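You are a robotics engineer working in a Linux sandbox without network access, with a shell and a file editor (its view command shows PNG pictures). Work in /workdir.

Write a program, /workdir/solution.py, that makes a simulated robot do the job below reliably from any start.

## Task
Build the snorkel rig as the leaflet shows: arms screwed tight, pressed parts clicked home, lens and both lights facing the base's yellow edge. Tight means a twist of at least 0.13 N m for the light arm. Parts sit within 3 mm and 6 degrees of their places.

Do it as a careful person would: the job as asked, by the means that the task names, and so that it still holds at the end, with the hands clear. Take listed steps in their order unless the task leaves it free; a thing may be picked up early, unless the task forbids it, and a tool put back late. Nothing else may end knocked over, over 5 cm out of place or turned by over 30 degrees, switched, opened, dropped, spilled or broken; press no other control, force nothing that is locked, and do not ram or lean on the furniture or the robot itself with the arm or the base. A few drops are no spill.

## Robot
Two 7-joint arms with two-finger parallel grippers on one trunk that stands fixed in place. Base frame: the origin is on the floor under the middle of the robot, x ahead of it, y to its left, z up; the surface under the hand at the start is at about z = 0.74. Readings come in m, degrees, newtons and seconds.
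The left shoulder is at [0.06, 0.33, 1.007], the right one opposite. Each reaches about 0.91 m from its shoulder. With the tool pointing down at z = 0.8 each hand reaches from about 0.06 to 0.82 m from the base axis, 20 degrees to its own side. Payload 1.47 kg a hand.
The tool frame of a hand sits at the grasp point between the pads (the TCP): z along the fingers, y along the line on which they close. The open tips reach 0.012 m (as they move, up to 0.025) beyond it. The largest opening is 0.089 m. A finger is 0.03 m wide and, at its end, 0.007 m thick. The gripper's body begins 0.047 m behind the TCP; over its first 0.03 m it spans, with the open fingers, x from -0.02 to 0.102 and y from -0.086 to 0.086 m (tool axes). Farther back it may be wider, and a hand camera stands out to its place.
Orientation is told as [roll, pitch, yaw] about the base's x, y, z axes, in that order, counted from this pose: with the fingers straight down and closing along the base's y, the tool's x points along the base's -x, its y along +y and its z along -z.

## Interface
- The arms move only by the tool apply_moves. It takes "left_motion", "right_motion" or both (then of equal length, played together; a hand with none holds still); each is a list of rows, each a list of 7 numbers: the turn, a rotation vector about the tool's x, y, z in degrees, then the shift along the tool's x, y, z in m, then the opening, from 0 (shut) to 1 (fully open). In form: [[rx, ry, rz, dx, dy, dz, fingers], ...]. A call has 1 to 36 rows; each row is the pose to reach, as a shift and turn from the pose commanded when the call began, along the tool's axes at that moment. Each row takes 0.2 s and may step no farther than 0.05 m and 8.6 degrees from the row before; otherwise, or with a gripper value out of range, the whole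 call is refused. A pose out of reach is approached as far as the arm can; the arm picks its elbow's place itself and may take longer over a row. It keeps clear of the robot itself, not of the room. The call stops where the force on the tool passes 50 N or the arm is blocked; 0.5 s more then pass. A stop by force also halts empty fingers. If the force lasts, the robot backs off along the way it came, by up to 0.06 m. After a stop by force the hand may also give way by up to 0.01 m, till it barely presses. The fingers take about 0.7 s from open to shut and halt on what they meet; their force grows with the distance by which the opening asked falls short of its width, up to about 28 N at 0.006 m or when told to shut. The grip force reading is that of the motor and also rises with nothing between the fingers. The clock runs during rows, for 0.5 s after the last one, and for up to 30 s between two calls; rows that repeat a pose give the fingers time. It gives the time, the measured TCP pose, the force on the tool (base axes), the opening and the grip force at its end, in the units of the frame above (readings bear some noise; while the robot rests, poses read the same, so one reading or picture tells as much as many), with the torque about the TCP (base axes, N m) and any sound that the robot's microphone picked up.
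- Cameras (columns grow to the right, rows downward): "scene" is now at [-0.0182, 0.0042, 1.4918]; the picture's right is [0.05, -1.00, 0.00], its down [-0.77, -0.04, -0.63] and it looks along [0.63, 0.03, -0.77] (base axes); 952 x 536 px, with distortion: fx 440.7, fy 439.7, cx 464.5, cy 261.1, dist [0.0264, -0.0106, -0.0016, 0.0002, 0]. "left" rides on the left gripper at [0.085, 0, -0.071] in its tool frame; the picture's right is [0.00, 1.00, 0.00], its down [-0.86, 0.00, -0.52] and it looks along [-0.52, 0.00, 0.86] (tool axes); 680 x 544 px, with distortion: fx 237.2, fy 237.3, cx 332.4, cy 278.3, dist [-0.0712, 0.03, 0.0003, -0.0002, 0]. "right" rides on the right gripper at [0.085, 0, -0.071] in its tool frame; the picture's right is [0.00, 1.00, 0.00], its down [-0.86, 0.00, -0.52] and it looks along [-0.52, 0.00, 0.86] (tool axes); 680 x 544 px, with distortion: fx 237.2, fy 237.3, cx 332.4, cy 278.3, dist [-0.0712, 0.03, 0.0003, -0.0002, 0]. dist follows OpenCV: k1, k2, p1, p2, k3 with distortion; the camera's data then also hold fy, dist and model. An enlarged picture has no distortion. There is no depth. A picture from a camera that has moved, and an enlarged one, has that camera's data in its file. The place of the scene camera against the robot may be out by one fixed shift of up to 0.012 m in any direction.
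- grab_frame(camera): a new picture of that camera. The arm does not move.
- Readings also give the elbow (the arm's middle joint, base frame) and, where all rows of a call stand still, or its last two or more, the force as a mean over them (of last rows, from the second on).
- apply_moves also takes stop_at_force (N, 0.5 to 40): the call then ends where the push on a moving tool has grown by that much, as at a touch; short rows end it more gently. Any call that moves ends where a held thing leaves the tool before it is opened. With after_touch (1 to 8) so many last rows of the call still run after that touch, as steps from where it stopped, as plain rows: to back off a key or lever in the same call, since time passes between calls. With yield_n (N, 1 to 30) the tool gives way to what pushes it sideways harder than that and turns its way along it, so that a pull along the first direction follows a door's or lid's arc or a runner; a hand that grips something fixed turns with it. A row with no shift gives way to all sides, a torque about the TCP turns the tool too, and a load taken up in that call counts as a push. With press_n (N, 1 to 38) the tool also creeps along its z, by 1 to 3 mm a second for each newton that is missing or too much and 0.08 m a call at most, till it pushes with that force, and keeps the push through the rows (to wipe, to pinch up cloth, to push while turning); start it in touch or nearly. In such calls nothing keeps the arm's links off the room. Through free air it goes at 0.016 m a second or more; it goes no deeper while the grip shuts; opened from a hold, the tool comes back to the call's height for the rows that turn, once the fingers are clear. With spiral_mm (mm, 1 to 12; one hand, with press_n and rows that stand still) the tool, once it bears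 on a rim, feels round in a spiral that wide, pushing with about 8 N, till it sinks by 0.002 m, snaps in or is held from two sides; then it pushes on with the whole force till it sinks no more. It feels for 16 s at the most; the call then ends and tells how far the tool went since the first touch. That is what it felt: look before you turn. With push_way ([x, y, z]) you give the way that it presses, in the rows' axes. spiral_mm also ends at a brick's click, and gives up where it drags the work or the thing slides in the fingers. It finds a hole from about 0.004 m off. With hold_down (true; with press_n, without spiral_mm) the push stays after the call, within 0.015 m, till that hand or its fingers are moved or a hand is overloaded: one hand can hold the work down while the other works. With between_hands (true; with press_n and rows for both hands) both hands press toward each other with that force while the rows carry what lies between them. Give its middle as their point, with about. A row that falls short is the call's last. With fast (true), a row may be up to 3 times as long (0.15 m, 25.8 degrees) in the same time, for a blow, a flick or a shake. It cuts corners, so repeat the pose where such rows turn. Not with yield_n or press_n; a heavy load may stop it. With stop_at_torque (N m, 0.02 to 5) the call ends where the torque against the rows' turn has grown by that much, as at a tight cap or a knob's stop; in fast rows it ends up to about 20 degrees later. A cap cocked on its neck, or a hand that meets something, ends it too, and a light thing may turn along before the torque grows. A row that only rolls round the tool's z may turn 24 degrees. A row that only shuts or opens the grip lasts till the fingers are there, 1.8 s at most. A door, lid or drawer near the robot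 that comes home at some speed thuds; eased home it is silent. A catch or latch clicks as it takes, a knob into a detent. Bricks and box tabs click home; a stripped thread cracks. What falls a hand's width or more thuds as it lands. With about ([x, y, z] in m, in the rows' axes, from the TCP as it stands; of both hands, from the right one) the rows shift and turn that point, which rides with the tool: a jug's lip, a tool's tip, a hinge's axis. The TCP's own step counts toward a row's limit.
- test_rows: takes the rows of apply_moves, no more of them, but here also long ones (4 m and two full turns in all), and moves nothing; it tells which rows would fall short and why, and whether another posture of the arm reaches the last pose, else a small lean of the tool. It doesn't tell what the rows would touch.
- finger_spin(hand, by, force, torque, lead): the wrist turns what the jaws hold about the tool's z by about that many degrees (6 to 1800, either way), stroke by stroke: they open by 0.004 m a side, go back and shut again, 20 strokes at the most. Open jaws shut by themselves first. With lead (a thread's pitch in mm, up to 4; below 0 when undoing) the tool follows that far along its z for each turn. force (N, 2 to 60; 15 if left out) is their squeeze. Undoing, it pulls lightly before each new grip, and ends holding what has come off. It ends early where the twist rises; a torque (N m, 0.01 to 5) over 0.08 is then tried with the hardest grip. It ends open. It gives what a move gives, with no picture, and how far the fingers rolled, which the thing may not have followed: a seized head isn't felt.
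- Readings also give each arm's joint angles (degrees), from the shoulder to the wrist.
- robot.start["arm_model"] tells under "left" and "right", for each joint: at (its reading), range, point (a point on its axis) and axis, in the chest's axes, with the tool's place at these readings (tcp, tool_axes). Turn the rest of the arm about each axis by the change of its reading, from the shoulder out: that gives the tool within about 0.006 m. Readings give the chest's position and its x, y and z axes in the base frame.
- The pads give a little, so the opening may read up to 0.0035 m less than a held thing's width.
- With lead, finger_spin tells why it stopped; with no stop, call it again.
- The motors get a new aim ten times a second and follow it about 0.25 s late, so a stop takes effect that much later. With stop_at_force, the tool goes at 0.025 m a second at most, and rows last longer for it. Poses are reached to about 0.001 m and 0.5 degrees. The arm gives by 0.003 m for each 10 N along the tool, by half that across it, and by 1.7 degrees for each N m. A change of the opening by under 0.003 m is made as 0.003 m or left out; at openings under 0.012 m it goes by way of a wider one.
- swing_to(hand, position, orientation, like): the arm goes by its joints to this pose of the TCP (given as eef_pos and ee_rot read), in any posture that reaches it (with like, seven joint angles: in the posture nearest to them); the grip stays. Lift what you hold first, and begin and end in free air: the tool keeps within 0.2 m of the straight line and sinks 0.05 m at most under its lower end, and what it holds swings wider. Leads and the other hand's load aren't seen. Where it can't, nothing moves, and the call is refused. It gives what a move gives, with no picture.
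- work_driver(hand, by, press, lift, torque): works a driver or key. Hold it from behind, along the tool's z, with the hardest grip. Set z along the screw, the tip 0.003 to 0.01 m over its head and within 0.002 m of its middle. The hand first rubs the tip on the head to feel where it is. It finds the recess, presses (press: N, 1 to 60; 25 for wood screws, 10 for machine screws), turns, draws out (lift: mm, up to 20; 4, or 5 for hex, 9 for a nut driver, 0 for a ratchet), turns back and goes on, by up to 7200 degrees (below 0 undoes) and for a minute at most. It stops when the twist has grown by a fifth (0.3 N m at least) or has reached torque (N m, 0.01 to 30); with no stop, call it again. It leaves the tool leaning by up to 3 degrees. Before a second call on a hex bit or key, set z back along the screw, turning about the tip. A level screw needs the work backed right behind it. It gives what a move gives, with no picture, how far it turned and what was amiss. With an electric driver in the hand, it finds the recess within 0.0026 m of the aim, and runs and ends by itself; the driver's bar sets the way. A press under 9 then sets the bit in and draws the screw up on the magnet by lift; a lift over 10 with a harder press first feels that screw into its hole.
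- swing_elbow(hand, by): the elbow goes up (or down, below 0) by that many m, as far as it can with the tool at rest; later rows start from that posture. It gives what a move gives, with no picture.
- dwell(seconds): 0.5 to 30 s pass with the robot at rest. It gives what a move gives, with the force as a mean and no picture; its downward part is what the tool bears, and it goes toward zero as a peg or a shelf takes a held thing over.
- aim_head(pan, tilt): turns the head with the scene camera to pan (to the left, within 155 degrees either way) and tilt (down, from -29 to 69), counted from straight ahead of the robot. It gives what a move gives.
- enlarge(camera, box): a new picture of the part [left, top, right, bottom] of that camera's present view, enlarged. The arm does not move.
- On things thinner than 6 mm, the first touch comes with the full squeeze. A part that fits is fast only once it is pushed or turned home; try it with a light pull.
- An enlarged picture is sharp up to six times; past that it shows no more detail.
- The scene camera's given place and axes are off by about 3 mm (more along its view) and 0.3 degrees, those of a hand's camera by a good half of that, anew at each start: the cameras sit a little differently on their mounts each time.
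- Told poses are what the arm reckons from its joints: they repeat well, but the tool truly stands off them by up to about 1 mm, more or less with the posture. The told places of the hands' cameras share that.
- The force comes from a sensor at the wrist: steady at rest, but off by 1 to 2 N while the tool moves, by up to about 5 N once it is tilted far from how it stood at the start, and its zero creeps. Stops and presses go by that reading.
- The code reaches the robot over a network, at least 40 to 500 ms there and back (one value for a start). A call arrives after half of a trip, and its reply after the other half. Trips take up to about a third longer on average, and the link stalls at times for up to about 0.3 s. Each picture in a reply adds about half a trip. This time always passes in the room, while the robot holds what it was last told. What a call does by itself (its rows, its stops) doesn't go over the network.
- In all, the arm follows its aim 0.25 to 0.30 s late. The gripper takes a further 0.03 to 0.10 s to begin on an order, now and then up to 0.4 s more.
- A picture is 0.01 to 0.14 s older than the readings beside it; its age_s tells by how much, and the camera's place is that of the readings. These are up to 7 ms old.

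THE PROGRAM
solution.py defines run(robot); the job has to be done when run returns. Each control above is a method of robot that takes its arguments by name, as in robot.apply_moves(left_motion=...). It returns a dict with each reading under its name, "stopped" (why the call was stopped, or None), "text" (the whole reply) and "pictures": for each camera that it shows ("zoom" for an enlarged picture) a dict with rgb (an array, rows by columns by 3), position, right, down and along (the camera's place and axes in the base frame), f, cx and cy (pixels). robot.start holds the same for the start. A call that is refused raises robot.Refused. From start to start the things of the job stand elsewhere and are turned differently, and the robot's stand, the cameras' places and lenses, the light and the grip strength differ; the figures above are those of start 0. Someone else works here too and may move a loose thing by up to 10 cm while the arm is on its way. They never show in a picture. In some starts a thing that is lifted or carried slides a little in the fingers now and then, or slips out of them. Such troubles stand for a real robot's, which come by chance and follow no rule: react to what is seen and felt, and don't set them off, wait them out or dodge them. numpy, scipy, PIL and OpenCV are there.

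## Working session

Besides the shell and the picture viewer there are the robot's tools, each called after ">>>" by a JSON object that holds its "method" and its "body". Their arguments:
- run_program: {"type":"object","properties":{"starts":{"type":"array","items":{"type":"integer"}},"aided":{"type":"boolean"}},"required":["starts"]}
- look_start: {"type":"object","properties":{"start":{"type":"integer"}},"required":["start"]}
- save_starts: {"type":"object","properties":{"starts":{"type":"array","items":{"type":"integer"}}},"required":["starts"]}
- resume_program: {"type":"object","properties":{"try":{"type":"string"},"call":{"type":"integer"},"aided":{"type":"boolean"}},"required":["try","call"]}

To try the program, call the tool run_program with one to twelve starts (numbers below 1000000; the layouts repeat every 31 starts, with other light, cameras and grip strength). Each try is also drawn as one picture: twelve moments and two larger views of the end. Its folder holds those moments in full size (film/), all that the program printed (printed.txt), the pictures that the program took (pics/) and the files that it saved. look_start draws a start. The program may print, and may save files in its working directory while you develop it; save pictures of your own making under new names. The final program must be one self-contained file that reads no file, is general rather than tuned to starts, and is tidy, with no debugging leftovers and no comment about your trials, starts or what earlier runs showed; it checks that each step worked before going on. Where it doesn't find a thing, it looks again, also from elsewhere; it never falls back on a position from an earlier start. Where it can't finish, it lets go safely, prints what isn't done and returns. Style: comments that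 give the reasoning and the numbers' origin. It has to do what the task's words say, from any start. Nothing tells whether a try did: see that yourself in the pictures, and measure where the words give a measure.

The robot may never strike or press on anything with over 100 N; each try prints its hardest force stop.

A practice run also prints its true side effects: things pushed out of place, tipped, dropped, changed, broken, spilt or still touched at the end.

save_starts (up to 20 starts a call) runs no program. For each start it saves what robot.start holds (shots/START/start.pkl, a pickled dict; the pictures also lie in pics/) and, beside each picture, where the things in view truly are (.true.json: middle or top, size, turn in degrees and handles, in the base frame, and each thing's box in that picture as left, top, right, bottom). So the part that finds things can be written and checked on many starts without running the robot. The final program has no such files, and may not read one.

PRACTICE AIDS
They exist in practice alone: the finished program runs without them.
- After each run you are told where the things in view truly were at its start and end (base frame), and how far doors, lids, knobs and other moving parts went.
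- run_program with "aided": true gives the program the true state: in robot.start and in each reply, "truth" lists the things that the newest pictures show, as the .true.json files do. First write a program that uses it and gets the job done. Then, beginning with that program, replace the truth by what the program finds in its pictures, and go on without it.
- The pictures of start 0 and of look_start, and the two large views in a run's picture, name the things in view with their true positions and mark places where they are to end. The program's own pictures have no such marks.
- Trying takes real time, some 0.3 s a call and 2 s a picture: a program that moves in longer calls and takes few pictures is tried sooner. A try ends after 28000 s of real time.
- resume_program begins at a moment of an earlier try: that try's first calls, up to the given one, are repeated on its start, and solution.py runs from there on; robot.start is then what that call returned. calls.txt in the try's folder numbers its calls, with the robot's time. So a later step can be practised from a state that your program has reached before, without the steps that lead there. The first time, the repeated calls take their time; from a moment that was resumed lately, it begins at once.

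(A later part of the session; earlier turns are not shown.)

>>> {"method": "run_program", "body": {"starts": [131,51,55,60,108,110,95,103,106,96,104,111]}}

```text
start 131: the program ran to its end; ended at 1724 s after 798 calls; force stops 0; side effects: none; picture: runs/031_start131/film.png
truly, at the start (base frame, m): rig base middle [0.616, 0.159, 0.797], turned -102.0 degrees; white dive camera middle [0.548, -0.5, 0.766], turned 149.0 degrees; anti-fog cartridge middle [0.65, -0.317, 0.766], turned -75.0 degrees; dive filter middle [0.576, -0.305, 0.78], turned -98.0 degrees; bridge bar middle [0.726, 0.045, 0.762], turned -88.0 degrees; blue grip middle [0.481, 0.143, 0.782], turned -124.0 degrees; orange float middle [0.785, 0.501, 0.761], turned -103.0 degrees; orange float middle [0.937, 0.334, 0.761], turned 31.0 degrees; blue grip middle [0.461, 0.199, 0.782], turned 11.0 degrees; orange float middle [0.813, -0.334, 0.761], turned -105.0 degrees; orange float middle [0.455, -0.254, 0.761], turned -140.0 degrees; dive housing middle [0.443, -0.103, 0.761], turned 145.0 degrees; housing lid middle [0.456, 0.018, 0.753], turned -125.0 degrees; bubble level middle [0.736, -0.433, 0.748], turned -62.0 degrees; light arm middle [0.746, 0.421, 0.809], turned -90.0 degrees; dive light middle [0.59, 0.497, 0.757], turned 14.0 degrees
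truly, at the end (base frame, m): rig base middle [0.615, 0.156, 0.797], turned -102.0 degrees; white dive camera middle [0.618, 0.164, 0.781], turned -102.0 degrees; anti-fog cartridge middle [0.609, 0.124, 0.781], turned 79.0 degrees; dive filter middle [0.592, 0.169, 0.788], turned -102.0 degrees; bridge bar middle [0.616, 0.156, 0.844], turned 78.0 degrees; blue grip middle [0.595, 0.058, 0.793], turned 28.0 degrees; orange float middle [0.638, 0.254, 0.881], turned -129.0 degrees; orange float middle [0.595, 0.059, 0.881], turned -3.0 degrees; blue grip middle [0.637, 0.254, 0.793], turned 29.0 degrees; orange float middle [0.595, 0.059, 0.923], turned -74.0 degrees; orange float middle [0.637, 0.254, 0.923], turned -90.0 degrees; dive housing middle [0.61, 0.157, 0.772], turned -102.0 degrees; housing lid middle [0.616, 0.156, 0.8], turned -102.0 degrees; bubble level middle [0.616, 0.156, 0.853], turned 21.0 degrees; light arm middle [0.595, 0.058, 0.901], turned -149.0 degrees; dive light middle [0.637, 0.254, 0.97], turned -103.0 degrees
The snorkel rig is built.

start 51: the program ran to its end; ended at 1182 s after 546 calls; force stops 0; side effects: none; picture: runs/031_start51/film.png
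truly, at the start (base frame, m): rig base middle [0.449, -0.039, 0.797], turned 128.0 degrees; white dive camera middle [0.342, -0.353, 0.766], turned 100.0 degrees; anti-fog cartridge middle [0.506, -0.501, 0.766], turned -85.0 degrees; dive filter middle [0.54, -0.401, 0.78], turned -57.0 degrees; bridge bar middle [0.682, 0.055, 0.748], turned 92.0 degrees; blue grip middle [0.56, 0.135, 0.782], turned -118.0 degrees; orange float middle [0.435, 0.156, 0.761], turned -10.0 degrees; orange float middle [0.783, 0.242, 0.761], turned -91.0 degrees; blue grip middle [0.605, 0.347, 0.782], turned -165.0 degrees; orange float middle [0.547, -0.279, 0.761], turned 70.0 degrees; orange float middle [0.707, -0.483, 0.761], turned -24.0 degrees; dive housing middle [0.444, -0.233, 0.761], turned -129.0 degrees; housing lid middle [0.646, -0.191, 0.753], turned 74.0 degrees; bubble level middle [0.511, -0.6, 0.748], turned 45.0 degrees; light arm middle [0.519, 0.307, 0.809], turned -106.0 degrees; dive light middle [0.722, 0.327, 0.755], turned -53.0 degrees
truly, at the end (base frame, m): rig base middle [0.449, -0.038, 0.797], turned 128.0 degrees; white dive camera middle [0.453, -0.044, 0.781], turned 128.0 degrees; dive filter middle [0.474, -0.028, 0.788], turned -52.0 degrees; bridge bar middle [0.448, -0.038, 0.844], turned 128.0 degrees; blue grip middle [0.509, -0.117, 0.793], turned -155.0 degrees; orange float middle [0.386, 0.04, 0.881], turned -17.0 degrees; orange float middle [0.387, 0.04, 0.923], turned -113.0 degrees; blue grip middle [0.387, 0.041, 0.793], turned 157.0 degrees; orange float middle [0.509, -0.118, 0.881], turned 94.0 degrees; orange float middle [0.51, -0.117, 0.923], turned 14.0 degrees; dive housing middle [0.453, -0.034, 0.772], turned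 128.0 degrees; housing lid middle [0.448, -0.038, 0.8], turned -52.0 degrees; bubble level middle [0.448, -0.038, 0.853], turned 114.0 degrees; light arm middle [0.387, 0.04, 0.901], turned -157.0 degrees; dive light middle [0.387, 0.04, 0.97], turned 128.0 degrees; light arm middle [0.51, -0.117, 0.901], turned 170.0 degrees
The snorkel rig is built.

start 55: the program ran to its end; ended at 1431 s after 659 calls; force stops 0; side effects: none; picture: runs/031_start55/film.png
truly, at the start (base frame, m): rig base middle [0.525, 0.02, 0.797], turned 148.0 degrees; white dive camera middle [0.58, -0.534, 0.766], turned -133.0 degrees; anti-fog cartridge middle [0.669, -0.416, 0.766], turned -51.0 degrees; dive filter middle [0.601, -0.355, 0.78], turned -116.0 degrees; bridge bar middle [0.782, -0.046, 0.755], turned 79.0 degrees; blue grip middle [0.615, 0.162, 0.782], turned 24.0 degrees; orange float middle [0.686, 0.169, 0.761], turned -142.0 degrees; orange float middle [0.772, 0.178, 0.761], turned 45.0 degrees; blue grip middle [0.398, 0.206, 0.782], turned -126.0 degrees; orange float middle [0.564, -0.147, 0.761], turned -107.0 degrees; orange float middle [0.736, -0.46, 0.761], turned -54.0 degrees; dive housing middle [0.584, -0.23, 0.761], turned -16.0 degrees; housing lid middle [0.472, -0.303, 0.753], turned -122.0 degrees; bubble level middle [0.767, -0.369, 0.748], turned -171.0 degrees; light arm middle [0.7, 0.389, 0.809], turned -85.0 degrees; dive light middle [0.781, 0.345, 0.755], turned 170.0 degrees
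truly, at the end (base frame, m): rig base middle [0.525, 0.021, 0.797], turned 147.0 degrees; white dive camera middle [0.531, 0.016, 0.781], turned 147.0 degrees; anti-fog cartridge middle [0.497, 0.039, 0.781], turned -33.0 degrees; dive filter middle [0.546, 0.038, 0.788], turned 147.0 degrees; bridge bar middle [0.524, 0.021, 0.844], turned -33.0 degrees; blue grip middle [0.609, -0.033, 0.793], turned 5.0 degrees; orange float middle [0.441, 0.075, 0.881], turned -159.0 degrees; orange float middle [0.609, -0.034, 0.923], turned 27.0 degrees; blue grip middle [0.44, 0.075, 0.793], turned -144.0 degrees; orange float middle [0.608, -0.033, 0.881], turned -95.0 degrees; orange float middle [0.441, 0.074, 0.923], turned 3.0 degrees; dive housing middle [0.528, 0.026, 0.772], turned 147.0 degrees; housing lid middle [0.525, 0.02, 0.8], turned 147.0 degrees; bubble level middle [0.524, 0.021, 0.853], turned -129.0 degrees; light arm middle [0.44, 0.074, 0.901], turned -133.0 degrees; dive light middle [0.609, -0.034, 0.97], turned 147.0 degrees
The snorkel rig is built.

start 60: the program ran to its end; ended at 1562 s after 563 calls; force stops 0; side effects: none; picture: runs/031_start60/film.png
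truly, at the start (base frame, m): rig base middle [0.443, -0.058, 0.797], turned 74.0 degrees; white dive camera middle [0.595, -0.565, 0.766], turned -43.0 degrees; anti-fog cartridge middle [0.43, -0.508, 0.766], turned -43.0 degrees; dive filter middle [0.565, -0.449, 0.78], turned -106.0 degrees; bridge bar middle [0.58, -0.006, 0.756], turned -86.0 degrees; blue grip middle [0.744, 0.174, 0.782], turned 53.0 degrees; orange float middle [0.724, 0.265, 0.761], turned 96.0 degrees; orange float middle [0.477, 0.13, 0.761], turned -58.0 degrees; blue grip middle [0.658, 0.192, 0.782], turned 117.0 degrees; orange float middle [0.654, -0.427, 0.761], turned 56.0 degrees; orange float middle [0.323, -0.425, 0.761], turned 142.0 degrees; dive housing middle [0.47, -0.253, 0.761], turned 5.0 degrees; housing lid middle [0.57, -0.196, 0.753], turned -93.0 degrees; bubble level middle [0.568, -0.308, 0.748], turned -53.0 degrees; light arm middle [0.562, 0.319, 0.809], turned -106.0 degrees; dive light middle [0.411, 0.313, 0.767], turned -129.0 degrees
truly, at the end (base frame, m): rig base middle [0.443, -0.059, 0.797], turned 74.0 degrees; white dive camera middle [0.44, -0.066, 0.781], turned 75.0 degrees; dive filter middle [0.466, -0.073, 0.788], turned -106.0 degrees; bridge bar middle [0.442, -0.058, 0.844], turned 74.0 degrees; blue grip middle [0.469, 0.037, 0.793], turned 29.0 degrees; orange float middle [0.47, 0.037, 0.923], turned 65.0 degrees; orange float middle [0.468, 0.037, 0.881], turned -59.0 degrees; blue grip middle [0.415, -0.155, 0.793], turned 70.0 degrees; orange float middle [0.416, -0.155, 0.923], turned 100.0 degrees; orange float middle [0.415, -0.155, 0.881], turned -174.0 degrees; dive housing middle [0.448, -0.061, 0.772], turned 74.0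 degrees; housing lid middle [0.442, -0.059, 0.8], turned -106.0 degrees; bubble level middle [0.442, -0.058, 0.853], turned -26.0 degrees; light arm middle [0.469, 0.037, 0.901], turned -150.0 degrees; dive light middle [0.415, -0.155, 0.97], turned 74.0 degrees; light arm middle [0.415, -0.155, 0.901], turned 175.0 degrees
The snorkel rig is built.

start 108: the program ran to its end; ended at 1382 s after 675 calls; force stops 0; side effects: none; picture: runs/031_start108/film.png
truly, at the start (base frame, m): rig base middle [0.574, -0.098, 0.797], turned -92.0 degrees; white dive camera middle [0.652, -0.307, 0.766], turned 83.0 degrees; anti-fog cartridge middle [0.414, -0.42, 0.766], turned -93.0 degrees; dive filter middle [0.635, -0.494, 0.78], turned -72.0 degrees; bridge bar middle [0.739, -0.052, 0.762], turned -86.0 degrees; blue grip middle [0.574, 0.087, 0.782], turned 77.0 degrees; orange float middle [0.475, 0.049, 0.761], turned -149.0 degrees; orange float middle [0.755, 0.128, 0.761], turned 48.0 degrees; blue grip middle [0.419, -0.047, 0.782], turned -92.0 degrees; orange float middle [0.879, -0.433, 0.761], turned -38.0 degrees; orange float middle [0.616, -0.41, 0.761], turned -8.0 degrees; dive housing middle [0.749, -0.524, 0.761], turned 10.0 degrees; housing lid middle [0.52, -0.31, 0.753], turned -119.0 degrees; bubble level middle [0.515, -0.612, 0.748], turned -38.0 degrees; light arm middle [0.723, 0.294, 0.809], turned -91.0 degrees; dive light middle [0.538, 0.246, 0.761], turned 174.0 degrees
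truly, at the end (base frame, m): rig base middle [0.585, -0.107, 0.797], turned -97.0 degrees; white dive camera middle [0.587, -0.099, 0.781], turned -97.0 degrees; anti-fog cartridge middle [0.582, -0.14, 0.781], turned 83.0 degrees; dive filter middle [0.561, -0.096, 0.788], turned 83.0 degrees; bridge bar middle [0.586, -0.108, 0.844], turned -97.0 degrees; blue grip middle [0.599, -0.008, 0.793], turned 69.0 degrees; orange float middle [0.599, -0.008, 0.881], turned -157.0 degrees; orange float middle [0.599, -0.008, 0.923], turned 24.0 degrees; blue grip middle [0.574, -0.206, 0.793], turned -130.0 degrees; orange float middle [0.573, -0.206, 0.923], turned -45.0 degrees; orange float middle [0.573, -0.206, 0.881], turned 15.0 degrees; dive housing middle [0.58, -0.106, 0.772], turned -97.0 degrees; housing lid middle [0.586, -0.107, 0.8], turned 83.0 degrees; bubble level middle [0.586, -0.108, 0.853], turned 14.0 degrees; light arm middle [0.573, -0.206, 0.901], turned 171.0 degrees; dive light middle [0.573, -0.206, 0.97], turned -97.0 degrees
The snorkel rig is built.

start 110: the program ran to its end; ended at 1323 s after 589 calls; force stops 0; side effects: none; picture: runs/031_start110/film.png
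truly, at the start (base frame, m): rig base middle [0.485, -0.009, 0.797], turned -93.0 degrees; white dive camera middle [0.662, -0.435, 0.766], turned -71.0 degrees; anti-fog cartridge middle [0.478, -0.336, 0.766], turned -62.0 degrees; dive filter middle [0.756, -0.345, 0.78], turned -73.0 degrees; bridge bar middle [0.751, 0.038, 0.762], turned -85.0 degrees; blue grip middle [0.765, 0.415, 0.782], turned 111.0 degrees; orange float middle [0.496, 0.182, 0.761], turned 18.0 degrees; orange float middle [0.725, 0.199, 0.761], turned -81.0 degrees; blue grip middle [0.503, 0.47, 0.782], turned 176.0 degrees; orange float middle [0.609, -0.074, 0.761], turned -115.0 degrees; orange float middle [0.726, -0.216, 0.761], turned 101.0 degrees; dive housing middle [0.864, -0.316, 0.761], turned 141.0 degrees; housing lid middle [0.612, -0.21, 0.753], turned -127.0 degrees; bubble level middle [0.528, -0.372, 0.748], turned 17.0 degrees; light arm middle [0.694, 0.378, 0.809], turned -90.0 degrees; dive light middle [0.632, 0.215, 0.755], turned 121.0 degrees
truly, at the end (base frame, m): rig base middle [0.486, -0.008, 0.797], turned -93.0 degrees; white dive camera middle [0.488, 0.0, 0.781], turned -93.0 degrees; anti-fog cartridge middle [0.486, -0.041, 0.781], turned 87.0 degrees; dive filter middle [0.462, 0.001, 0.788], turned -93.0 degrees; bridge bar middle [0.488, -0.008, 0.844], turned -93.0 degrees; blue grip middle [0.482, -0.108, 0.793], turned 62.0 degrees; orange float middle [0.493, 0.092, 0.881], turned -8.0 degrees; orange float middle [0.493, 0.091, 0.923], turned -100.0 degrees; blue grip middle [0.493, 0.092, 0.793], turned 128.0 degrees; orange float middle [0.482, -0.107, 0.881], turned -118.0 degrees; orange float middle [0.481, -0.107, 0.923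], turned 113.0 degrees; dive housing middle [0.481, -0.008, 0.772], turned -93.0 degrees; housing lid middle [0.487, -0.008, 0.8], turned -93.0 degrees; bubble level middle [0.488, -0.008, 0.853], turned 58.0 degrees; light arm middle [0.482, -0.108, 0.901], turned -154.0 degrees; dive light middle [0.493, 0.092, 0.97], turned -94.0 degrees
The snorkel rig is built.

start 95: the program ran to its end; ended at 1112 s after 495 calls; force stops 0; side effects: none; picture: runs/031_start95/film.png
truly, at the start (base frame, m): rig base middle [0.61, 0.059, 0.797], turned -87.0 degrees; white dive camera middle [0.671, -0.442, 0.766], turned 94.0 degrees; anti-fog cartridge middle [0.58, -0.29, 0.766], turned -45.0 degrees; dive filter middle [0.665, -0.278, 0.78], turned -86.0 degrees; bridge bar middle [0.762, 0.098, 0.762], turned -81.0 degrees; blue grip middle [0.528, 0.16, 0.782], turned 73.0 degrees; orange float middle [0.363, 0.316, 0.761], turned 164.0 degrees; orange float middle [0.629, 0.246, 0.761], turned -58.0 degrees; blue grip middle [0.402, 0.236, 0.782], turned 48.0 degrees; orange float middle [0.888, -0.221, 0.761], turned 178.0 degrees; orange float middle [0.718, -0.12, 0.761], turned -144.0 degrees; dive housing middle [0.476, -0.032, 0.761], turned 55.0 degrees; housing lid middle [0.394, -0.17, 0.753], turned -170.0 degrees; bubble level middle [0.547, -0.143, 0.748], turned -45.0 degrees; light arm middle [0.691, 0.454, 0.809], turned -84.0 degrees; dive light middle [0.59, 0.529, 0.755], turned -126.0 degrees
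truly, at the end (base frame, m): rig base middle [0.609, 0.059, 0.797], turned -88.0 degrees; white dive camera middle [0.609, 0.066, 0.781], turned -87.0 degrees; anti-fog cartridge middle [0.61, 0.026, 0.781], turned 92.0 degrees; dive filter middle [0.583, 0.066, 0.788], turned -88.0 degrees; bridge bar middle [0.61, 0.059, 0.844], turned -88.0 degrees; blue grip middle [0.605, 0.159, 0.793], turned 75.0 degrees; orange float middle [0.605, 0.158, 0.923], turned 152.0 degrees; orange float middle [0.605, 0.158, 0.881], turned -85.0 degrees; blue grip middle [0.613, -0.041, 0.793], turned 20.0 degrees; orange float middle [0.614, -0.041, 0.923], turned 165.0 degrees; orange float middle [0.613, -0.041, 0.881], turned -127.0 degrees; dive housing middle [0.603, 0.059, 0.772], turned -88.0 degrees; housing lid middle [0.61, 0.059, 0.8], turned 92.0 degrees; bubble level middle [0.61, 0.059, 0.853], turned -27.0 degrees; light arm middle [0.614, -0.041, 0.901], turned -142.0 degrees; dive light middle [0.614, -0.041, 0.97], turned -88.0 degrees
The snorkel rig is built.

start 103: the program ran to its end; ended at 1290 s after 615 calls; force stops 0; side effects: none; picture: runs/031_start103/film.png
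truly, at the start (base frame, m): rig base middle [0.466, -0.015, 0.797], turned 58.0 degrees; white dive camera middle [0.531, -0.551, 0.766], turned 124.0 degrees; anti-fog cartridge middle [0.381, -0.405, 0.766], turned -55.0 degrees; dive filter middle [0.674, -0.309, 0.78], turned -86.0 degrees; bridge bar middle [0.686, 0.0, 0.759], turned 77.0 degrees; blue grip middle [0.581, 0.438, 0.782], turned 174.0 degrees; orange float middle [0.677, 0.164, 0.761], turned 55.0 degrees; orange float middle [0.836, 0.202, 0.761], turned -55.0 degrees; blue grip middle [0.662, 0.241, 0.782], turned -71.0 degrees; orange float middle [0.682, -0.449, 0.761], turned 103.0 degrees; orange float middle [0.294, -0.223, 0.761], turned -54.0 degrees; dive housing middle [0.694, -0.186, 0.761], turned 125.0 degrees; housing lid middle [0.477, -0.216, 0.753], turned 58.0 degrees; bubble level middle [0.753, -0.364, 0.748], turned 112.0 degrees; light arm middle [0.546, 0.308, 0.809], turned -108.0 degrees; dive light middle [0.335, 0.241, 0.755], turned -140.0 degrees
truly, at the end (base frame, m): rig base middle [0.466, -0.016, 0.797], turned 58.0 degrees; white dive camera middle [0.46, -0.022, 0.781], turned 58.0 degrees; dive filter middle [0.483, -0.036, 0.788], turned 58.0 degrees; bridge bar middle [0.465, -0.016, 0.844], turned 58.0 degrees; blue grip middle [0.518, 0.069, 0.793], turned 126.0 degrees; orange float middle [0.519, 0.069, 0.881], turned 37.0 degrees; orange float middle [0.518, 0.069, 0.923], turned -148.0 degrees; blue grip middle [0.411, -0.099, 0.793], turned -104.0 degrees; orange float middle [0.411, -0.099, 0.923], turned 146.0 degrees; orange float middle [0.411, -0.1, 0.881], turned -56.0 degrees; dive housing middle [0.47, -0.019, 0.772], turned 58.0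 degrees; housing lid middle [0.465, -0.015, 0.8], turned 58.0 degrees; bubble level middle [0.465, -0.016, 0.853], turned 156.0 degrees; light arm middle [0.518, 0.069, 0.901], turned -156.0 degrees; dive light middle [0.411, -0.099, 0.97], turned 58.0 degrees; light arm middle [0.411, -0.099, 0.901], turned -172.0 degrees
The snorkel rig is built.

start 106: the program ran to its end; ended at 1164 s after 541 calls; force stops 0; side effects: none; picture: runs/031_start106/film.png
truly, at the start (base frame, m): rig base middle [0.63, -0.092, 0.797], turned -80.0 degrees; white dive camera middle [0.714, -0.44, 0.766], turned -152.0 degrees; anti-fog cartridge middle [0.452, -0.356, 0.766], turned -77.0 degrees; dive filter middle [0.633, -0.35, 0.78], turned -84.0 degrees; bridge bar middle [0.784, -0.045, 0.748], turned 91.0 degrees; blue grip middle [0.512, 0.036, 0.782], turned -11.0 degrees; orange float middle [0.452, 0.393, 0.761], turned -57.0 degrees; orange float middle [0.835, 0.362, 0.761], turned -73.0 degrees; blue grip middle [0.566, 0.123, 0.782], turned -126.0 degrees; orange float middle [0.745, -0.25, 0.761], turned -148.0 degrees; orange float middle [0.461, -0.073, 0.761], turned 169.0 degrees; dive housing middle [0.537, -0.317, 0.761], turned -151.0 degrees; housing lid middle [0.777, -0.358, 0.753], turned -16.0 degrees; bubble level middle [0.505, -0.497, 0.748], turned -28.0 degrees; light arm middle [0.702, 0.296, 0.809], turned -88.0 degrees; dive light middle [0.465, 0.263, 0.755], turned 170.0 degrees
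truly, at the end (base frame, m): rig base middle [0.63, -0.092, 0.797], turned -80.0 degrees; white dive camera middle [0.629, -0.084, 0.781], turned -80.0 degrees; anti-fog cartridge middle [0.637, -0.124, 0.781], turned 100.0 degrees; dive filter middle [0.603, -0.088, 0.788], turned 100.0 degrees; bridge bar middle [0.631, -0.091, 0.844], turned -80.0 degrees; blue grip middle [0.613, 0.007, 0.793], turned -16.0 degrees; orange float middle [0.613, 0.007, 0.923], turned -108.0 degrees; orange float middle [0.648, -0.19, 0.923], turned -108.0 degrees; blue grip middle [0.648, -0.19, 0.793], turned -160.0 degrees; orange float middle [0.648, -0.19, 0.881], turned -167.0 degrees; orange float middle [0.613, 0.007, 0.881], turned 179.0 degrees; dive housing middle [0.624, -0.093, 0.772], turned -80.0 degrees; housing lid middle [0.631, -0.091, 0.8], turned 100.0 degrees; bubble level middle [0.631, -0.091, 0.853], turned 13.0 degrees; light arm middle [0.648, -0.19, 0.901], turned 176.0 degrees; dive light middle [0.613, 0.007, 0.97], turned -80.0 degrees
The snorkel rig is built.

start 96: the program ran to its end; ended at 1360 s after 584 calls; force stops 0; side effects: none; picture: runs/031_start96/film.png
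truly, at the start (base frame, m): rig base middle [0.465, 0.172, 0.797], turned 178.0 degrees; white dive camera middle [0.768, -0.225, 0.766], turned -141.0 degrees; anti-fog cartridge middle [0.573, -0.364, 0.766], turned -95.0 degrees; dive filter middle [0.616, -0.247, 0.78], turned -77.0 degrees; bridge bar middle [0.799, 0.028, 0.762], turned -82.0 degrees; blue grip middle [0.613, 0.049, 0.782], turned -116.0 degrees; orange float middle [0.923, 0.396, 0.761], turned 18.0 degrees; orange float middle [0.734, 0.235, 0.761], turned 117.0 degrees; blue grip middle [0.429, 0.333, 0.782], turned -86.0 degrees; orange float middle [0.706, -0.337, 0.761], turned -88.0 degrees; orange float middle [0.472, -0.332, 0.761], turned -28.0 degrees; dive housing middle [0.445, 0.006, 0.761], turned -9.0 degrees; housing lid middle [0.605, -0.085, 0.753], turned 78.0 degrees; bubble level middle [0.7, -0.067, 0.748], turned -37.0 degrees; light arm middle [0.738, 0.511, 0.809], turned -66.0 degrees; dive light middle [0.676, 0.394, 0.767], turned -146.0 degrees
truly, at the end (base frame, m): rig base middle [0.464, 0.173, 0.797], turned 179.0 degrees; white dive camera middle [0.473, 0.172, 0.781], turned 179.0 degrees; anti-fog cartridge middle [0.431, 0.174, 0.781], turned 179.0 degrees; dive filter middle [0.473, 0.198, 0.788], turned -1.0 degrees; bridge bar middle [0.464, 0.173, 0.844], turned 178.0 degrees; blue grip middle [0.564, 0.17, 0.793], turned -102.0 degrees; orange float middle [0.565, 0.17, 0.923], turned 16.0 degrees; orange float middle [0.564, 0.17, 0.881], turned 130.0 degrees; blue grip middle [0.364, 0.175, 0.793], turned -117.0 degrees; orange float middle [0.364, 0.175, 0.923], turned -29.0 degrees; orange float middle [0.364, 0.175, 0.881], turned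 31.0 degrees; dive housing middle [0.464, 0.179, 0.772], turned 179.0 degrees; housing lid middle [0.464, 0.172, 0.8], turned -1.0 degrees; bubble level middle [0.464, 0.173, 0.853], turned 6.0 degrees; light arm middle [0.364, 0.175, 0.901], turned -128.0 degrees; dive light middle [0.364, 0.175, 0.97], turned 178.0 degrees
The snorkel rig is built.

start 104: the program ran to its end; ended at 1212 s after 522 calls; force stops 0; side effects: none; picture: runs/031_start104/film.png
truly, at the start (base frame, m): rig base middle [0.568, -0.046, 0.797], turned -95.0 degrees; white dive camera middle [0.31, -0.354, 0.766], turned -139.0 degrees; anti-fog cartridge middle [0.556, -0.47, 0.766], turned -56.0 degrees; dive filter middle [0.633, -0.433, 0.78], turned -93.0 degrees; bridge bar middle [0.696, 0.012, 0.759], turned -72.0 degrees; blue grip middle [0.47, 0.005, 0.782], turned 127.0 degrees; orange float middle [0.352, 0.015, 0.761], turned -67.0 degrees; orange float middle [0.755, 0.206, 0.761], turned 16.0 degrees; blue grip middle [0.386, 0.186, 0.782], turned 124.0 degrees; orange float middle [0.576, -0.289, 0.761], turned 29.0 degrees; orange float middle [0.738, -0.382, 0.761], turned 6.0 degrees; dive housing middle [0.426, -0.291, 0.761], turned -148.0 degrees; housing lid middle [0.407, -0.058, 0.753], turned -3.0 degrees; bubble level middle [0.607, -0.522, 0.748], turned 29.0 degrees; light arm middle [0.65, 0.301, 0.809], turned -93.0 degrees; dive light middle [0.413, 0.102, 0.755], turned -40.0 degrees
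truly, at the end (base frame, m): rig base middle [0.568, -0.047, 0.797], turned -96.0 degrees; white dive camera middle [0.57, -0.039, 0.781], turned -96.0 degrees; anti-fog cartridge middle [0.566, -0.079, 0.781], turned 84.0 degrees; dive filter middle [0.544, -0.036, 0.788], turned 84.0 degrees; bridge bar middle [0.569, -0.046, 0.844], turned -96.0 degrees; blue grip middle [0.58, 0.053, 0.793], turned 135.0 degrees; orange float middle [0.579, 0.053, 0.881], turned -43.0 degrees; orange float middle [0.58, 0.053, 0.923], turned 11.0 degrees; blue grip middle [0.559, -0.146, 0.793], turned 87.0 degrees; orange float middle [0.559, -0.147, 0.881], turned 54.0 degrees; orange float middle [0.559, -0.146, 0.923], turned 30.0 degrees; dive housing middle [0.562, -0.046, 0.772], turned -96.0 degrees; housing lid middle [0.569, -0.047, 0.8], turned 84.0 degrees; bubble level middle [0.569, -0.046, 0.853], turned 53.0 degrees; light arm middle [0.559, -0.146, 0.901], turned 170.0 degrees; dive light middle [0.579, 0.053, 0.97], turned -96.0 degrees
The snorkel rig is built.

start 111: the program ran to its end; ended at 1273 s after 578 calls; force stops 0; side effects: none; picture: runs/031_start111/film.png
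truly, at the start (base frame, m): rig base middle [0.36, 0.086, 0.797], turned -105.0 degrees; white dive camera middle [0.516, -0.138, 0.766], turned -153.0 degrees; anti-fog cartridge middle [0.489, -0.464, 0.766], turned -41.0 degrees; dive filter middle [0.614, -0.408, 0.78], turned -60.0 degrees; bridge bar middle [0.71, -0.084, 0.762], turned 75.0 degrees; blue grip middle [0.649, 0.153, 0.782], turned -67.0 degrees; orange float middle [0.591, -0.027, 0.761], turned 22.0 degrees; orange float middle [0.779, 0.249, 0.761], turned -84.0 degrees; blue grip middle [0.662, 0.096, 0.782], turned -153.0 degrees; orange float middle [0.719, -0.317, 0.761], turned -60.0 degrees; orange float middle [0.387, -0.376, 0.761], turned -167.0 degrees; dive housing middle [0.376, -0.123, 0.761], turned 92.0 degrees; housing lid middle [0.529, -0.279, 0.753], turned 50.0 degrees; bubble level middle [0.304, -0.155, 0.748], turned -12.0 degrees; light arm middle [0.662, 0.296, 0.809], turned -89.0 degrees; dive light middle [0.535, 0.358, 0.755], turned 96.0 degrees
truly, at the end (base frame, m): rig base middle [0.362, 0.086, 0.797], turned -105.0 degrees; white dive camera middle [0.366, 0.094, 0.781], turned -104.0 degrees; anti-fog cartridge middle [0.356, 0.053, 0.781], turned 75.0 degrees; dive filter middle [0.34, 0.1, 0.788], turned 75.0 degrees; bridge bar middle [0.363, 0.086, 0.844], turned 75.0 degrees; blue grip middle [0.389, 0.182, 0.793], turned -38.0 degrees; orange float middle [0.389, 0.182, 0.881], turned 52.0 degrees; orange float middle [0.389, 0.182, 0.923], turned -99.0 degrees; blue grip middle [0.338, -0.011, 0.793], turned 176.0 degrees; orange float middle [0.338, -0.011, 0.923], turned -14.0 degrees; orange float middle [0.338, -0.011, 0.881], turned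 -106.0 degrees; dive housing middle [0.357, 0.087, 0.772], turned -105.0 degrees; housing lid middle [0.363, 0.086, 0.8], turned 75.0 degrees; bubble level middle [0.363, 0.086, 0.853], turned 3.0 degrees; light arm middle [0.338, -0.011, 0.901], turned -151.0 degrees; dive light middle [0.389, 0.183, 0.97], turned -106.0 degrees
The snorkel rig is built.
```

```bash
cd /workdir; W=170 dev/nd $(ls runs | grep ^031_) 2>&1 | cut -c1-180 | head -220; cat /tmp/syn_a.txt | cut -c1-200
```

```text
## 031_start103
22c14 SEEK far 25s #1
153c73 HEADING d[0 0 0]r[0 0 0] [0.51 0.53] 
194c98 HEADING d[0 0 0]r[0 0 0] [0.5 0.51] 
234c121 HEADING d[0 0 0]r[0 0 0] [0.48 0.48] 
296c166 HEADING d[0 0 0]r[0 0 0] [0.46 0.54] 
336c188 HEADING d[0 0 0]r[0 0 0] [0.46 0.53] 
384c216 HEADING d[0 0 0]r[0 0 0] [0.51 0.53] 
434c242 HEADING d[0 0 0]r[0 0 0] [0.5 0.52] 
518c270 HEADING d[0 0 0]r[0 0 0] [0.45 0.51] 
518c271 HEADING d[0 0 0]r[0 0 0] [0.45 0.5 ] 
662c302 HEADING d[0 0 0]r[0 0 0] [0.39 0.54] 
780c331 HEADING d[0 0 0]r[0 0 0] [0.53 0.54] 
831c354 HEADING d[0 0 0]r[0 0 0] [0.51 0.52] 
926c405 HEADING d[0 0 0]r[0 0 0] [0.52 0.52] 
981c431 HEADING d[0 0 0]r[0 0 0] [0.48 0.51] 
1002c442 LOW inspect level r d[-9.5 -3.4 0.6]r[-69.9 165.8 0 ] 0.25 n1 #105
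1012c446 TROUBLE the jaws missed the level
1016c452 SEEK far 0s level:0.86 [715.4 -455.2 740 ]y0.0l0.0 moved99 #106
1016c452 HEADING d[0 0 0]r[0 0 0] [0.45 0.45] 
1079c490 HEADING d[0 0 0]r[0 0 0] [0.55 0.55] 
1131c519 UNREACH right hand would fall short: row 16, 17, 18 (row 16: the arm would meet the other arm; short by 0.015 m and 1.0 degrees; no clear posture reaches the las
1131c519 NOGO r [263 221 816]y130l[-30 -26] 8s q[-101 85 144 114 -56 134 70] at [320 -530 1099]y140l[0 0] 
1201c565 HEADING d[0 0 0]r[0 0 0] [0.41 0.51] 
1290c615 END cpu357
## 031_start104
22c14 SEEK far 38s #1
120c51 HEADING d[0 0 0]r[0 0 0] [0.54 0.54] 
206c97 HEADING d[0 0 0]r[0 0 0] [0.49 0.53] 
301c146 HEADING d[2.4 3.7 0 ]r[0 0 1.8] [0.48 0.58] 
761c307 HEADING d[3.9 1.6 0 ]r[0 0 -1.4] [0.47 0.59] 
1059c460 HEADING d[0 0 0]r[0 0 0] [0.45 0.57] 
1108c477 slip light
1112c483 SEEK far 1s light:0.86 [503.3 79.8 751.5]y155.5l80.5 #110
1112c483 HEADING d[0 0 0]r[0 0 0] [0.35 0.51] 
1212c522 END cpu280
## 031_start106
22c14 SEEK far 23s #1
106c51 HEADING d[0 0 0]r[0 0 0] [0.55 0.57] 
1164c541 END cpu286
## 031_start108
21c14 SEEK far 30s rest:0.00 #1
91c36 slip housing
94c42 SEEK far 2s housing:0.79 [728 -515 740]y24.1l0.0 #5
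244c131 LOW inspect lid r d[0.2 -7.9 -0.9]r[0.5 0.1 50.4] 0.2 n1 #27
258c135 TROUBLE the jaws missed the lid
262c141 SEEK far 0s lid:0.92 [551.3 -387.4 740.1]y61.7l0.1 moved83 #28
262c141 HEADING d[0 0 0]r[0 0 0] [0.47 0.51] 
302c162 SLID hold lid w44.8 d[-0.4 0 3.7]r[0.1 0.1 0 ] [0.62 0.85] #33
371c213 slip filter
374c219 SEEK far 0s filter:0.89 [631.1 -495 746 ]y109.6l0.2 #45
374c219 HEADING d[0 0 0]r[0 0 0] [0.54 0.55] 
970c459 LOW rig d[-0.6 -2.6 0.6]r[-0.2 0.4 -0.6] met0.48/23 #105
1233c592 PECK
1292c628 STUCK
1297c633 TROUBLE the light is caught
1302c640 SEEK far 8s base:0.21 kept #136
1302c640 SEEK far 4s light:0.31 kept #137
1302c640 HEADING d[0 0 0]r[0 0 0] [0.24 0.31] 
1382c675 END cpu337
## 031_start110
22c14 SEEK far 27s grip:0.61 #1
154c69 HEADING d[0 0 0]r[0 0 0] [0.53 0.63] 
203c94 HEADING d[0 0 0]r[0 0 0] [0.54 0.62] 
866c353 LOW inspect float l d[8.9 2.6 -0.7]r[0.3 -0.3 0 ] 0.06 n1 #80
875c357 TROUBLE the jaws missed the float
878c363 SEEK far 0s float:0.81 [557.4 169.3 740 ]y-0.0l0.1 moved63 #81
1296c571 PECK
1323c589 END cpu310
## 031_start111
22c14 SEEK far 20s #1
89c33 SLID hold housing w40.4 d[-0.6 0.2 3.3]r[-1.7 -0.3 3.9] [0.54 0.79] #5
126c53 LOW inspect housing r d[-8.6 -2.4 0.2]r[-0.2 0.3 -101.5] 0.19 n1 #9
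162c57 TROUBLE the jaws missed the housing
166c63 SEEK far 1s housing:0.66 [480 -14.1 740.1]y157.8l0.1 moved98 #10
1094c490 SLID hold light w67.6 d[-0.9 0.1 4.1]r[0 0 0.2] [0.47 0.58] #112
1210c551 HEADING d[3.5 -1.4 0.1]r[0 0 1.6] [0.49 0.66] 
1273c578 END cpu321
## 031_start131
20c14 SEEK far 30s rest:0.00 #1
174c86 SLID hold camera w30.0 d[-1.6 0.1 6.2]r[-0.1 -0.9 -0.3] [0.51 0.82] #17
283c147 HEADING d[0 0 0]r[0 0 0] [0.51 0.59] 
346c184 slip grip
353c191 SEEK far 0s grip:0.94 [551.9 64 758.4]y3.2l92.3 #44
493c259 SHORT l [729 61 822]y93l[-11 4] for [732 58 815]y92l[-11 6] [-158 -77 154 20 37 86 -75]
493c259 TROUBLE the left hand didn't get through
592c290 LOW mouth base d[0 0 0]r[0 0 0] met0.00 #67 #68
609c297 HEADING d[0 0 0]r[0 0 0] [0.45 0.6 ] 
609c297 TROUBLE no hand gets at the next part
609c298 HEADING d[0 0 0]r[0 0 0] [0.45 0.6 ] 
764c367 HEADING d[0 0 0]r[0 0 0] [0.45 0.6 ] 
1113c473 UNREACH left hand would fall short: row 7, 8, 9, 10, 11 (row 7: joint 5, 6, 7 at its end (1 is at the shoulder); short by 0.047 m and 4.0 degrees; another postur
1113c473 NOGO l [612 93 1034]y153l[0 0] 0s q[-96 -60 109 92 -121 -73 137] at [400 1 832]y135l[0 0] 
1113c474 UNREACH left hand would fall short: row 7, 8, 9, 10, 11, 12 (row 7: joint 6, 7 at its end (1 is at the shoulder); short by 0.025 m and 5.0 degrees; another postu
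1113c474 NOGO l [594 96 1034]y-177l[0 0] 0s q[-96 -60 109 92 -121 -73 137] at [400 1 832]y135l[0 0] 
1113c475 UNREACH left hand would fall short: row 7, 8, 9, 10, 11, 12 (row 7: joint 5, 6 at its end (1 is at the shoulder); short by 0.041 m and 2.0 degrees; another postu
1113c475 NOGO l [625 80 1034]y123l[0 0] 0s q[-96 -60 109 92 -121 -73 137] at [400 1 832]y135l[0 0] 
1113c476 UNREACH left hand would fall short: row 9, 10, 11, 12, 13, 14, 15 (row 9: joint 6, 7 at its end (1 is at the shoulder); short by 0.021 m and 8.0 degrees; another
1113c476 NOGO l [577 91 1034]y-147l[0 0] 0s q[-96 -60 109 92 -121 -73 137] at [400 1 832]y135l[0 0] 
1113c477 UNREACH left hand would fall short: row 6, 7, 8 (row 6: joint 6 at its end (1 is at the shoulder); short by 0.037 m and 6.0 degrees; another posture of the arm r
1113c477 NOGO l [561 60 1034]y93l[0 0] 0s q[-96 -60 109 92 -121 -73 137] at [400 1 832]y135l[0 0] 
1113c478 UNREACH left hand would fall short: row 9, 10, 11, 12, 13, 14, 15, 16, 17, 18 (row 9: joint 6, 7 at its end (1 is at the shoulder); short by 0.015 m and 8.0 degr
1113c478 NOGO l [565 78 1034]y-117l[0 0] 0s q[-96 -60 109 92 -121 -73 137] at [400 1 832]y135l[0 0] 
1125c482 SHORT l [513 56 994]y85l[0 0] for [565 78 1034]y63l[0 0] [-145 -56 161 29 -164 -96 111]
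1125c482 NOGO l [565 78 1034]y63l[0 0] 12s q[-145 -56 161 29 -164 -96 111] at [513 56 994]y85l[0 0] 
1125c483 UNREACH left hand would fall short: row 2, 3, 4, 5, 6, 7, 8, 9, 10, 11, 12, 13, 14, 15, 16, 17, 18, 19, 20, 21, 22, 23, 24, 25 (row 2: joint 3, 5, 6 at its end (
1125c483 NOGO l [561 60 1034]y-87l[0 0] 0s q[-145 -56 161 29 -164 -96 111] at [513 56 994]y85l[0 0] 
1125c484 UNREACH left hand would fall short: row 1, 2, 3, 4, 5, 6, 7, 8, 9 (row 1: joint 3, 5, 6 at its end (1 is at the shoulder); short by 0.026 m and 0.0 degrees; anot
1125c484 NOGO l [577 91 1034]y33l[0 0] 0s q[-145 -56 161 29 -164 -96 111] at [513 56 994]y85l[0 0] 
1125c485 UNREACH left hand would fall short: row 1, 2, 3, 4, 5, 6, 7, 8, 9, 10, 11, 12, 13, 14, 15, 16, 17, 18, 19, 20, 21, 22, 23, 24, 25, 26, 27, 28, 29, 30, 31 (row 1:
1125c485 NOGO l [625 80 1034]y-57l[0 0] 0s q[-145 -56 161 29 -164 -96 111] at [513 56 994]y85l[0 0] 
1217c534 slip float
1222c540 SEEK far 0s float:0.79 [450.1 -247.2 740 ]y0.0l0.1 #118
1222c540 HEADING d[0 0 0]r[0 0 0] [0.52 0.55] 
1252c552 LOW inspect float l [450.3 -246.3 739.3]y120.0l0.6 d[0 0 -0.7]r[-0.5 0.4 0 ] 0.53 n3 #121
1374c614 STUCK
1407c626 STUCK
1410c628 TROUBLE the level doesn't go in
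1416c632 SLID hold level w25.7 d[-1.1 0 3.8]r[0 0 0] [0.76 0.88] #141
1589c729 SLID hold light w62.1 d[-1.7 0 4.2]r[0 0 -0.1] [0.78 0.96] #161
1724c798 END cpu418
## 031_start51
21c14 SEEK far 22s #1
378c201 LOW inspect bar l d[0.2 0 1.2]r[-0.2 -0.1 0 ] 0.62 n2 #47
621c271 LOW inspect arm l [520.2 307.2 752.3]y180.0l0.4 d[1.6 1.8 0.3]r[-0.2 -0.4 0 ] 0.57 n2 #64
904c389 HEADING d[0 0 0]r[0 0 0] [0.54 0.58] 
1103c491 PECK
1156c527 STUCK
1182c546 END cpu307
## 031_start55
21c14 SEEK far 17s #1
115c57 slip housing
121c63 SEEK far 3s housing:0.61 [384.4 -168 740 ]y32.4l0.0 #9
189c105 HEADING d[0 0 0]r[0 0 0] [0.55 0.55] 
452c271 TROUBLE no hand gets at the next part
532c297 TROUBLE the jaws missed the bar
536c303 SEEK far 5s bar:0.78 [750.4 -43 756.5]y74.9l3.9 moved29 #64
536c303 HEADING d[0 0 0]r[0 0 0] [0.47 0.49] 
614c321 LOW inspect bar r d[-0.3 0 0 ]r[0.5 0.1 0.2] 0.62 n3 #68
642c327 slip bar
646c333 SEEK far 3s rest:0.84 [719.5 -48.2 740 ]y77.8l0.1 moved14 bar:0.83 [767.8 -40.3 740.6]y78.5l0.3 #69
646c333 HEADING d[0 0 0]r[0 0 0] [0.46 0.47] 
984c421 HEADING d[0 0 0]r[0 0 0] [0.55 0.55] 
1035c444 HEADING d[0 0 0]r[0 0 0] [0.54 0.54] 
1087c469 HEADING d[0 0 0]r[0 0 0] [0.55 0.55] 
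1174c519 HEADING d[0 0 0]r[0 0 0] [0.55 0.55] 
1316c605 HEADING d[0 0 0]r[0 0 0] [0.52 0.53] 
1431c659 END cpu399
## 031_start60
25c14 SEEK far 34s #1
314c137 SLID hold filter w4.8 d[-0.1 -0.1 6.5]r[0.1 0 0.6] [0.78 0.87] #30
569c232 LOW inspect bar r d[-1 -2.2 -3.5]r[2 13.8 0.6] 0.55 n3 #55
605c239 SLID hold bar w10.0 d[5.5 0.1 5.8]r[1.8 40.5 -0.5] [0.32 0.6 ] #56
605c239 TROUBLE no way takes the bar home
1406c509 TROUBLE the light has moved
1562c563 END cpu388
## 031_start95
23c14 SEEK far 37s rest:0.00 housing:0.63 #1
199c96 HEADING d[0 0 0]r[0 0 0] [0.54 0.59] 
388c204 LOW inspect bar l [756.7 106.6 740.4]y-80.3l0.1 d[-18.3 7.6 -1.3]r[-0.6 5.4 0.6] 0.58 n1 #45
459c223 SLID hold bar w28.0 d[-0.7 0.1 3.4]r[-0.5 0.4 0.3] [0.61 0.72] #49
1112c495 END cpu294
## 031_start96
20c14 SEEK far 24s #1
188c84 HEADING d[0 0 0]r[0 0 0] [0.43 0.46] 
481c230 LOW inspect bar l d[0.3 0 2.6]r[2.1 -21 0.3] 0.54 n3 #50
751c314 HEADING d[-3.4 0.6 0 ]r[0 0 1.2] [0.66 0.66] 
948c382 LOW rig d[-0.2 0.6 -0.3]r[0.2 0 0.3] met0.49/23 #88
1165c497 HEADING d[0 0 0]r[0 0 0] [0.54 0.55] 
1235c526 HEADING d[-1.1 3 0 ]r[0 0 1.3] [0.54 0.55] 
1360c584 END cpu324
23 27s MOVE SKEW lid[773,-417] light
24 72s FAIL(stage) Trouble('no hand gets at the next part') light[898,328] y97 l80 arm light FAIL(fill) Trouble('no hand gets at the next part') light[898,328] y97 l80
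25 150s arm
26 140s arm
27 181s light light
28 123s MOVE light[673,95] light light
29 60s arm light
30 98s light
31 383s camera float
32 119s arm light
33 134s float light light
34 50s float light
35 155s bar arm
36 119s bar arm
37 138s light light
38 133s arm
39 103s arm light
40 46s arm light
41 70s
42 41s light
43 32s light light
44 113s MOVE light[778,452] MOVE arm[720,224] light light
45 53s bar light light light
46 40s bar arm light
47 24s light
48 44s arm light light
49 24s
50 26s MOVE light[769,123] light
51 30s housing light light
52 49s light light
53 17s light
54 25s MOVE SKEW light[806,283] light light
55 20s MOVE light[667,116] light
56 17s
57 25s arm
58 24s float light
59 20s light
```

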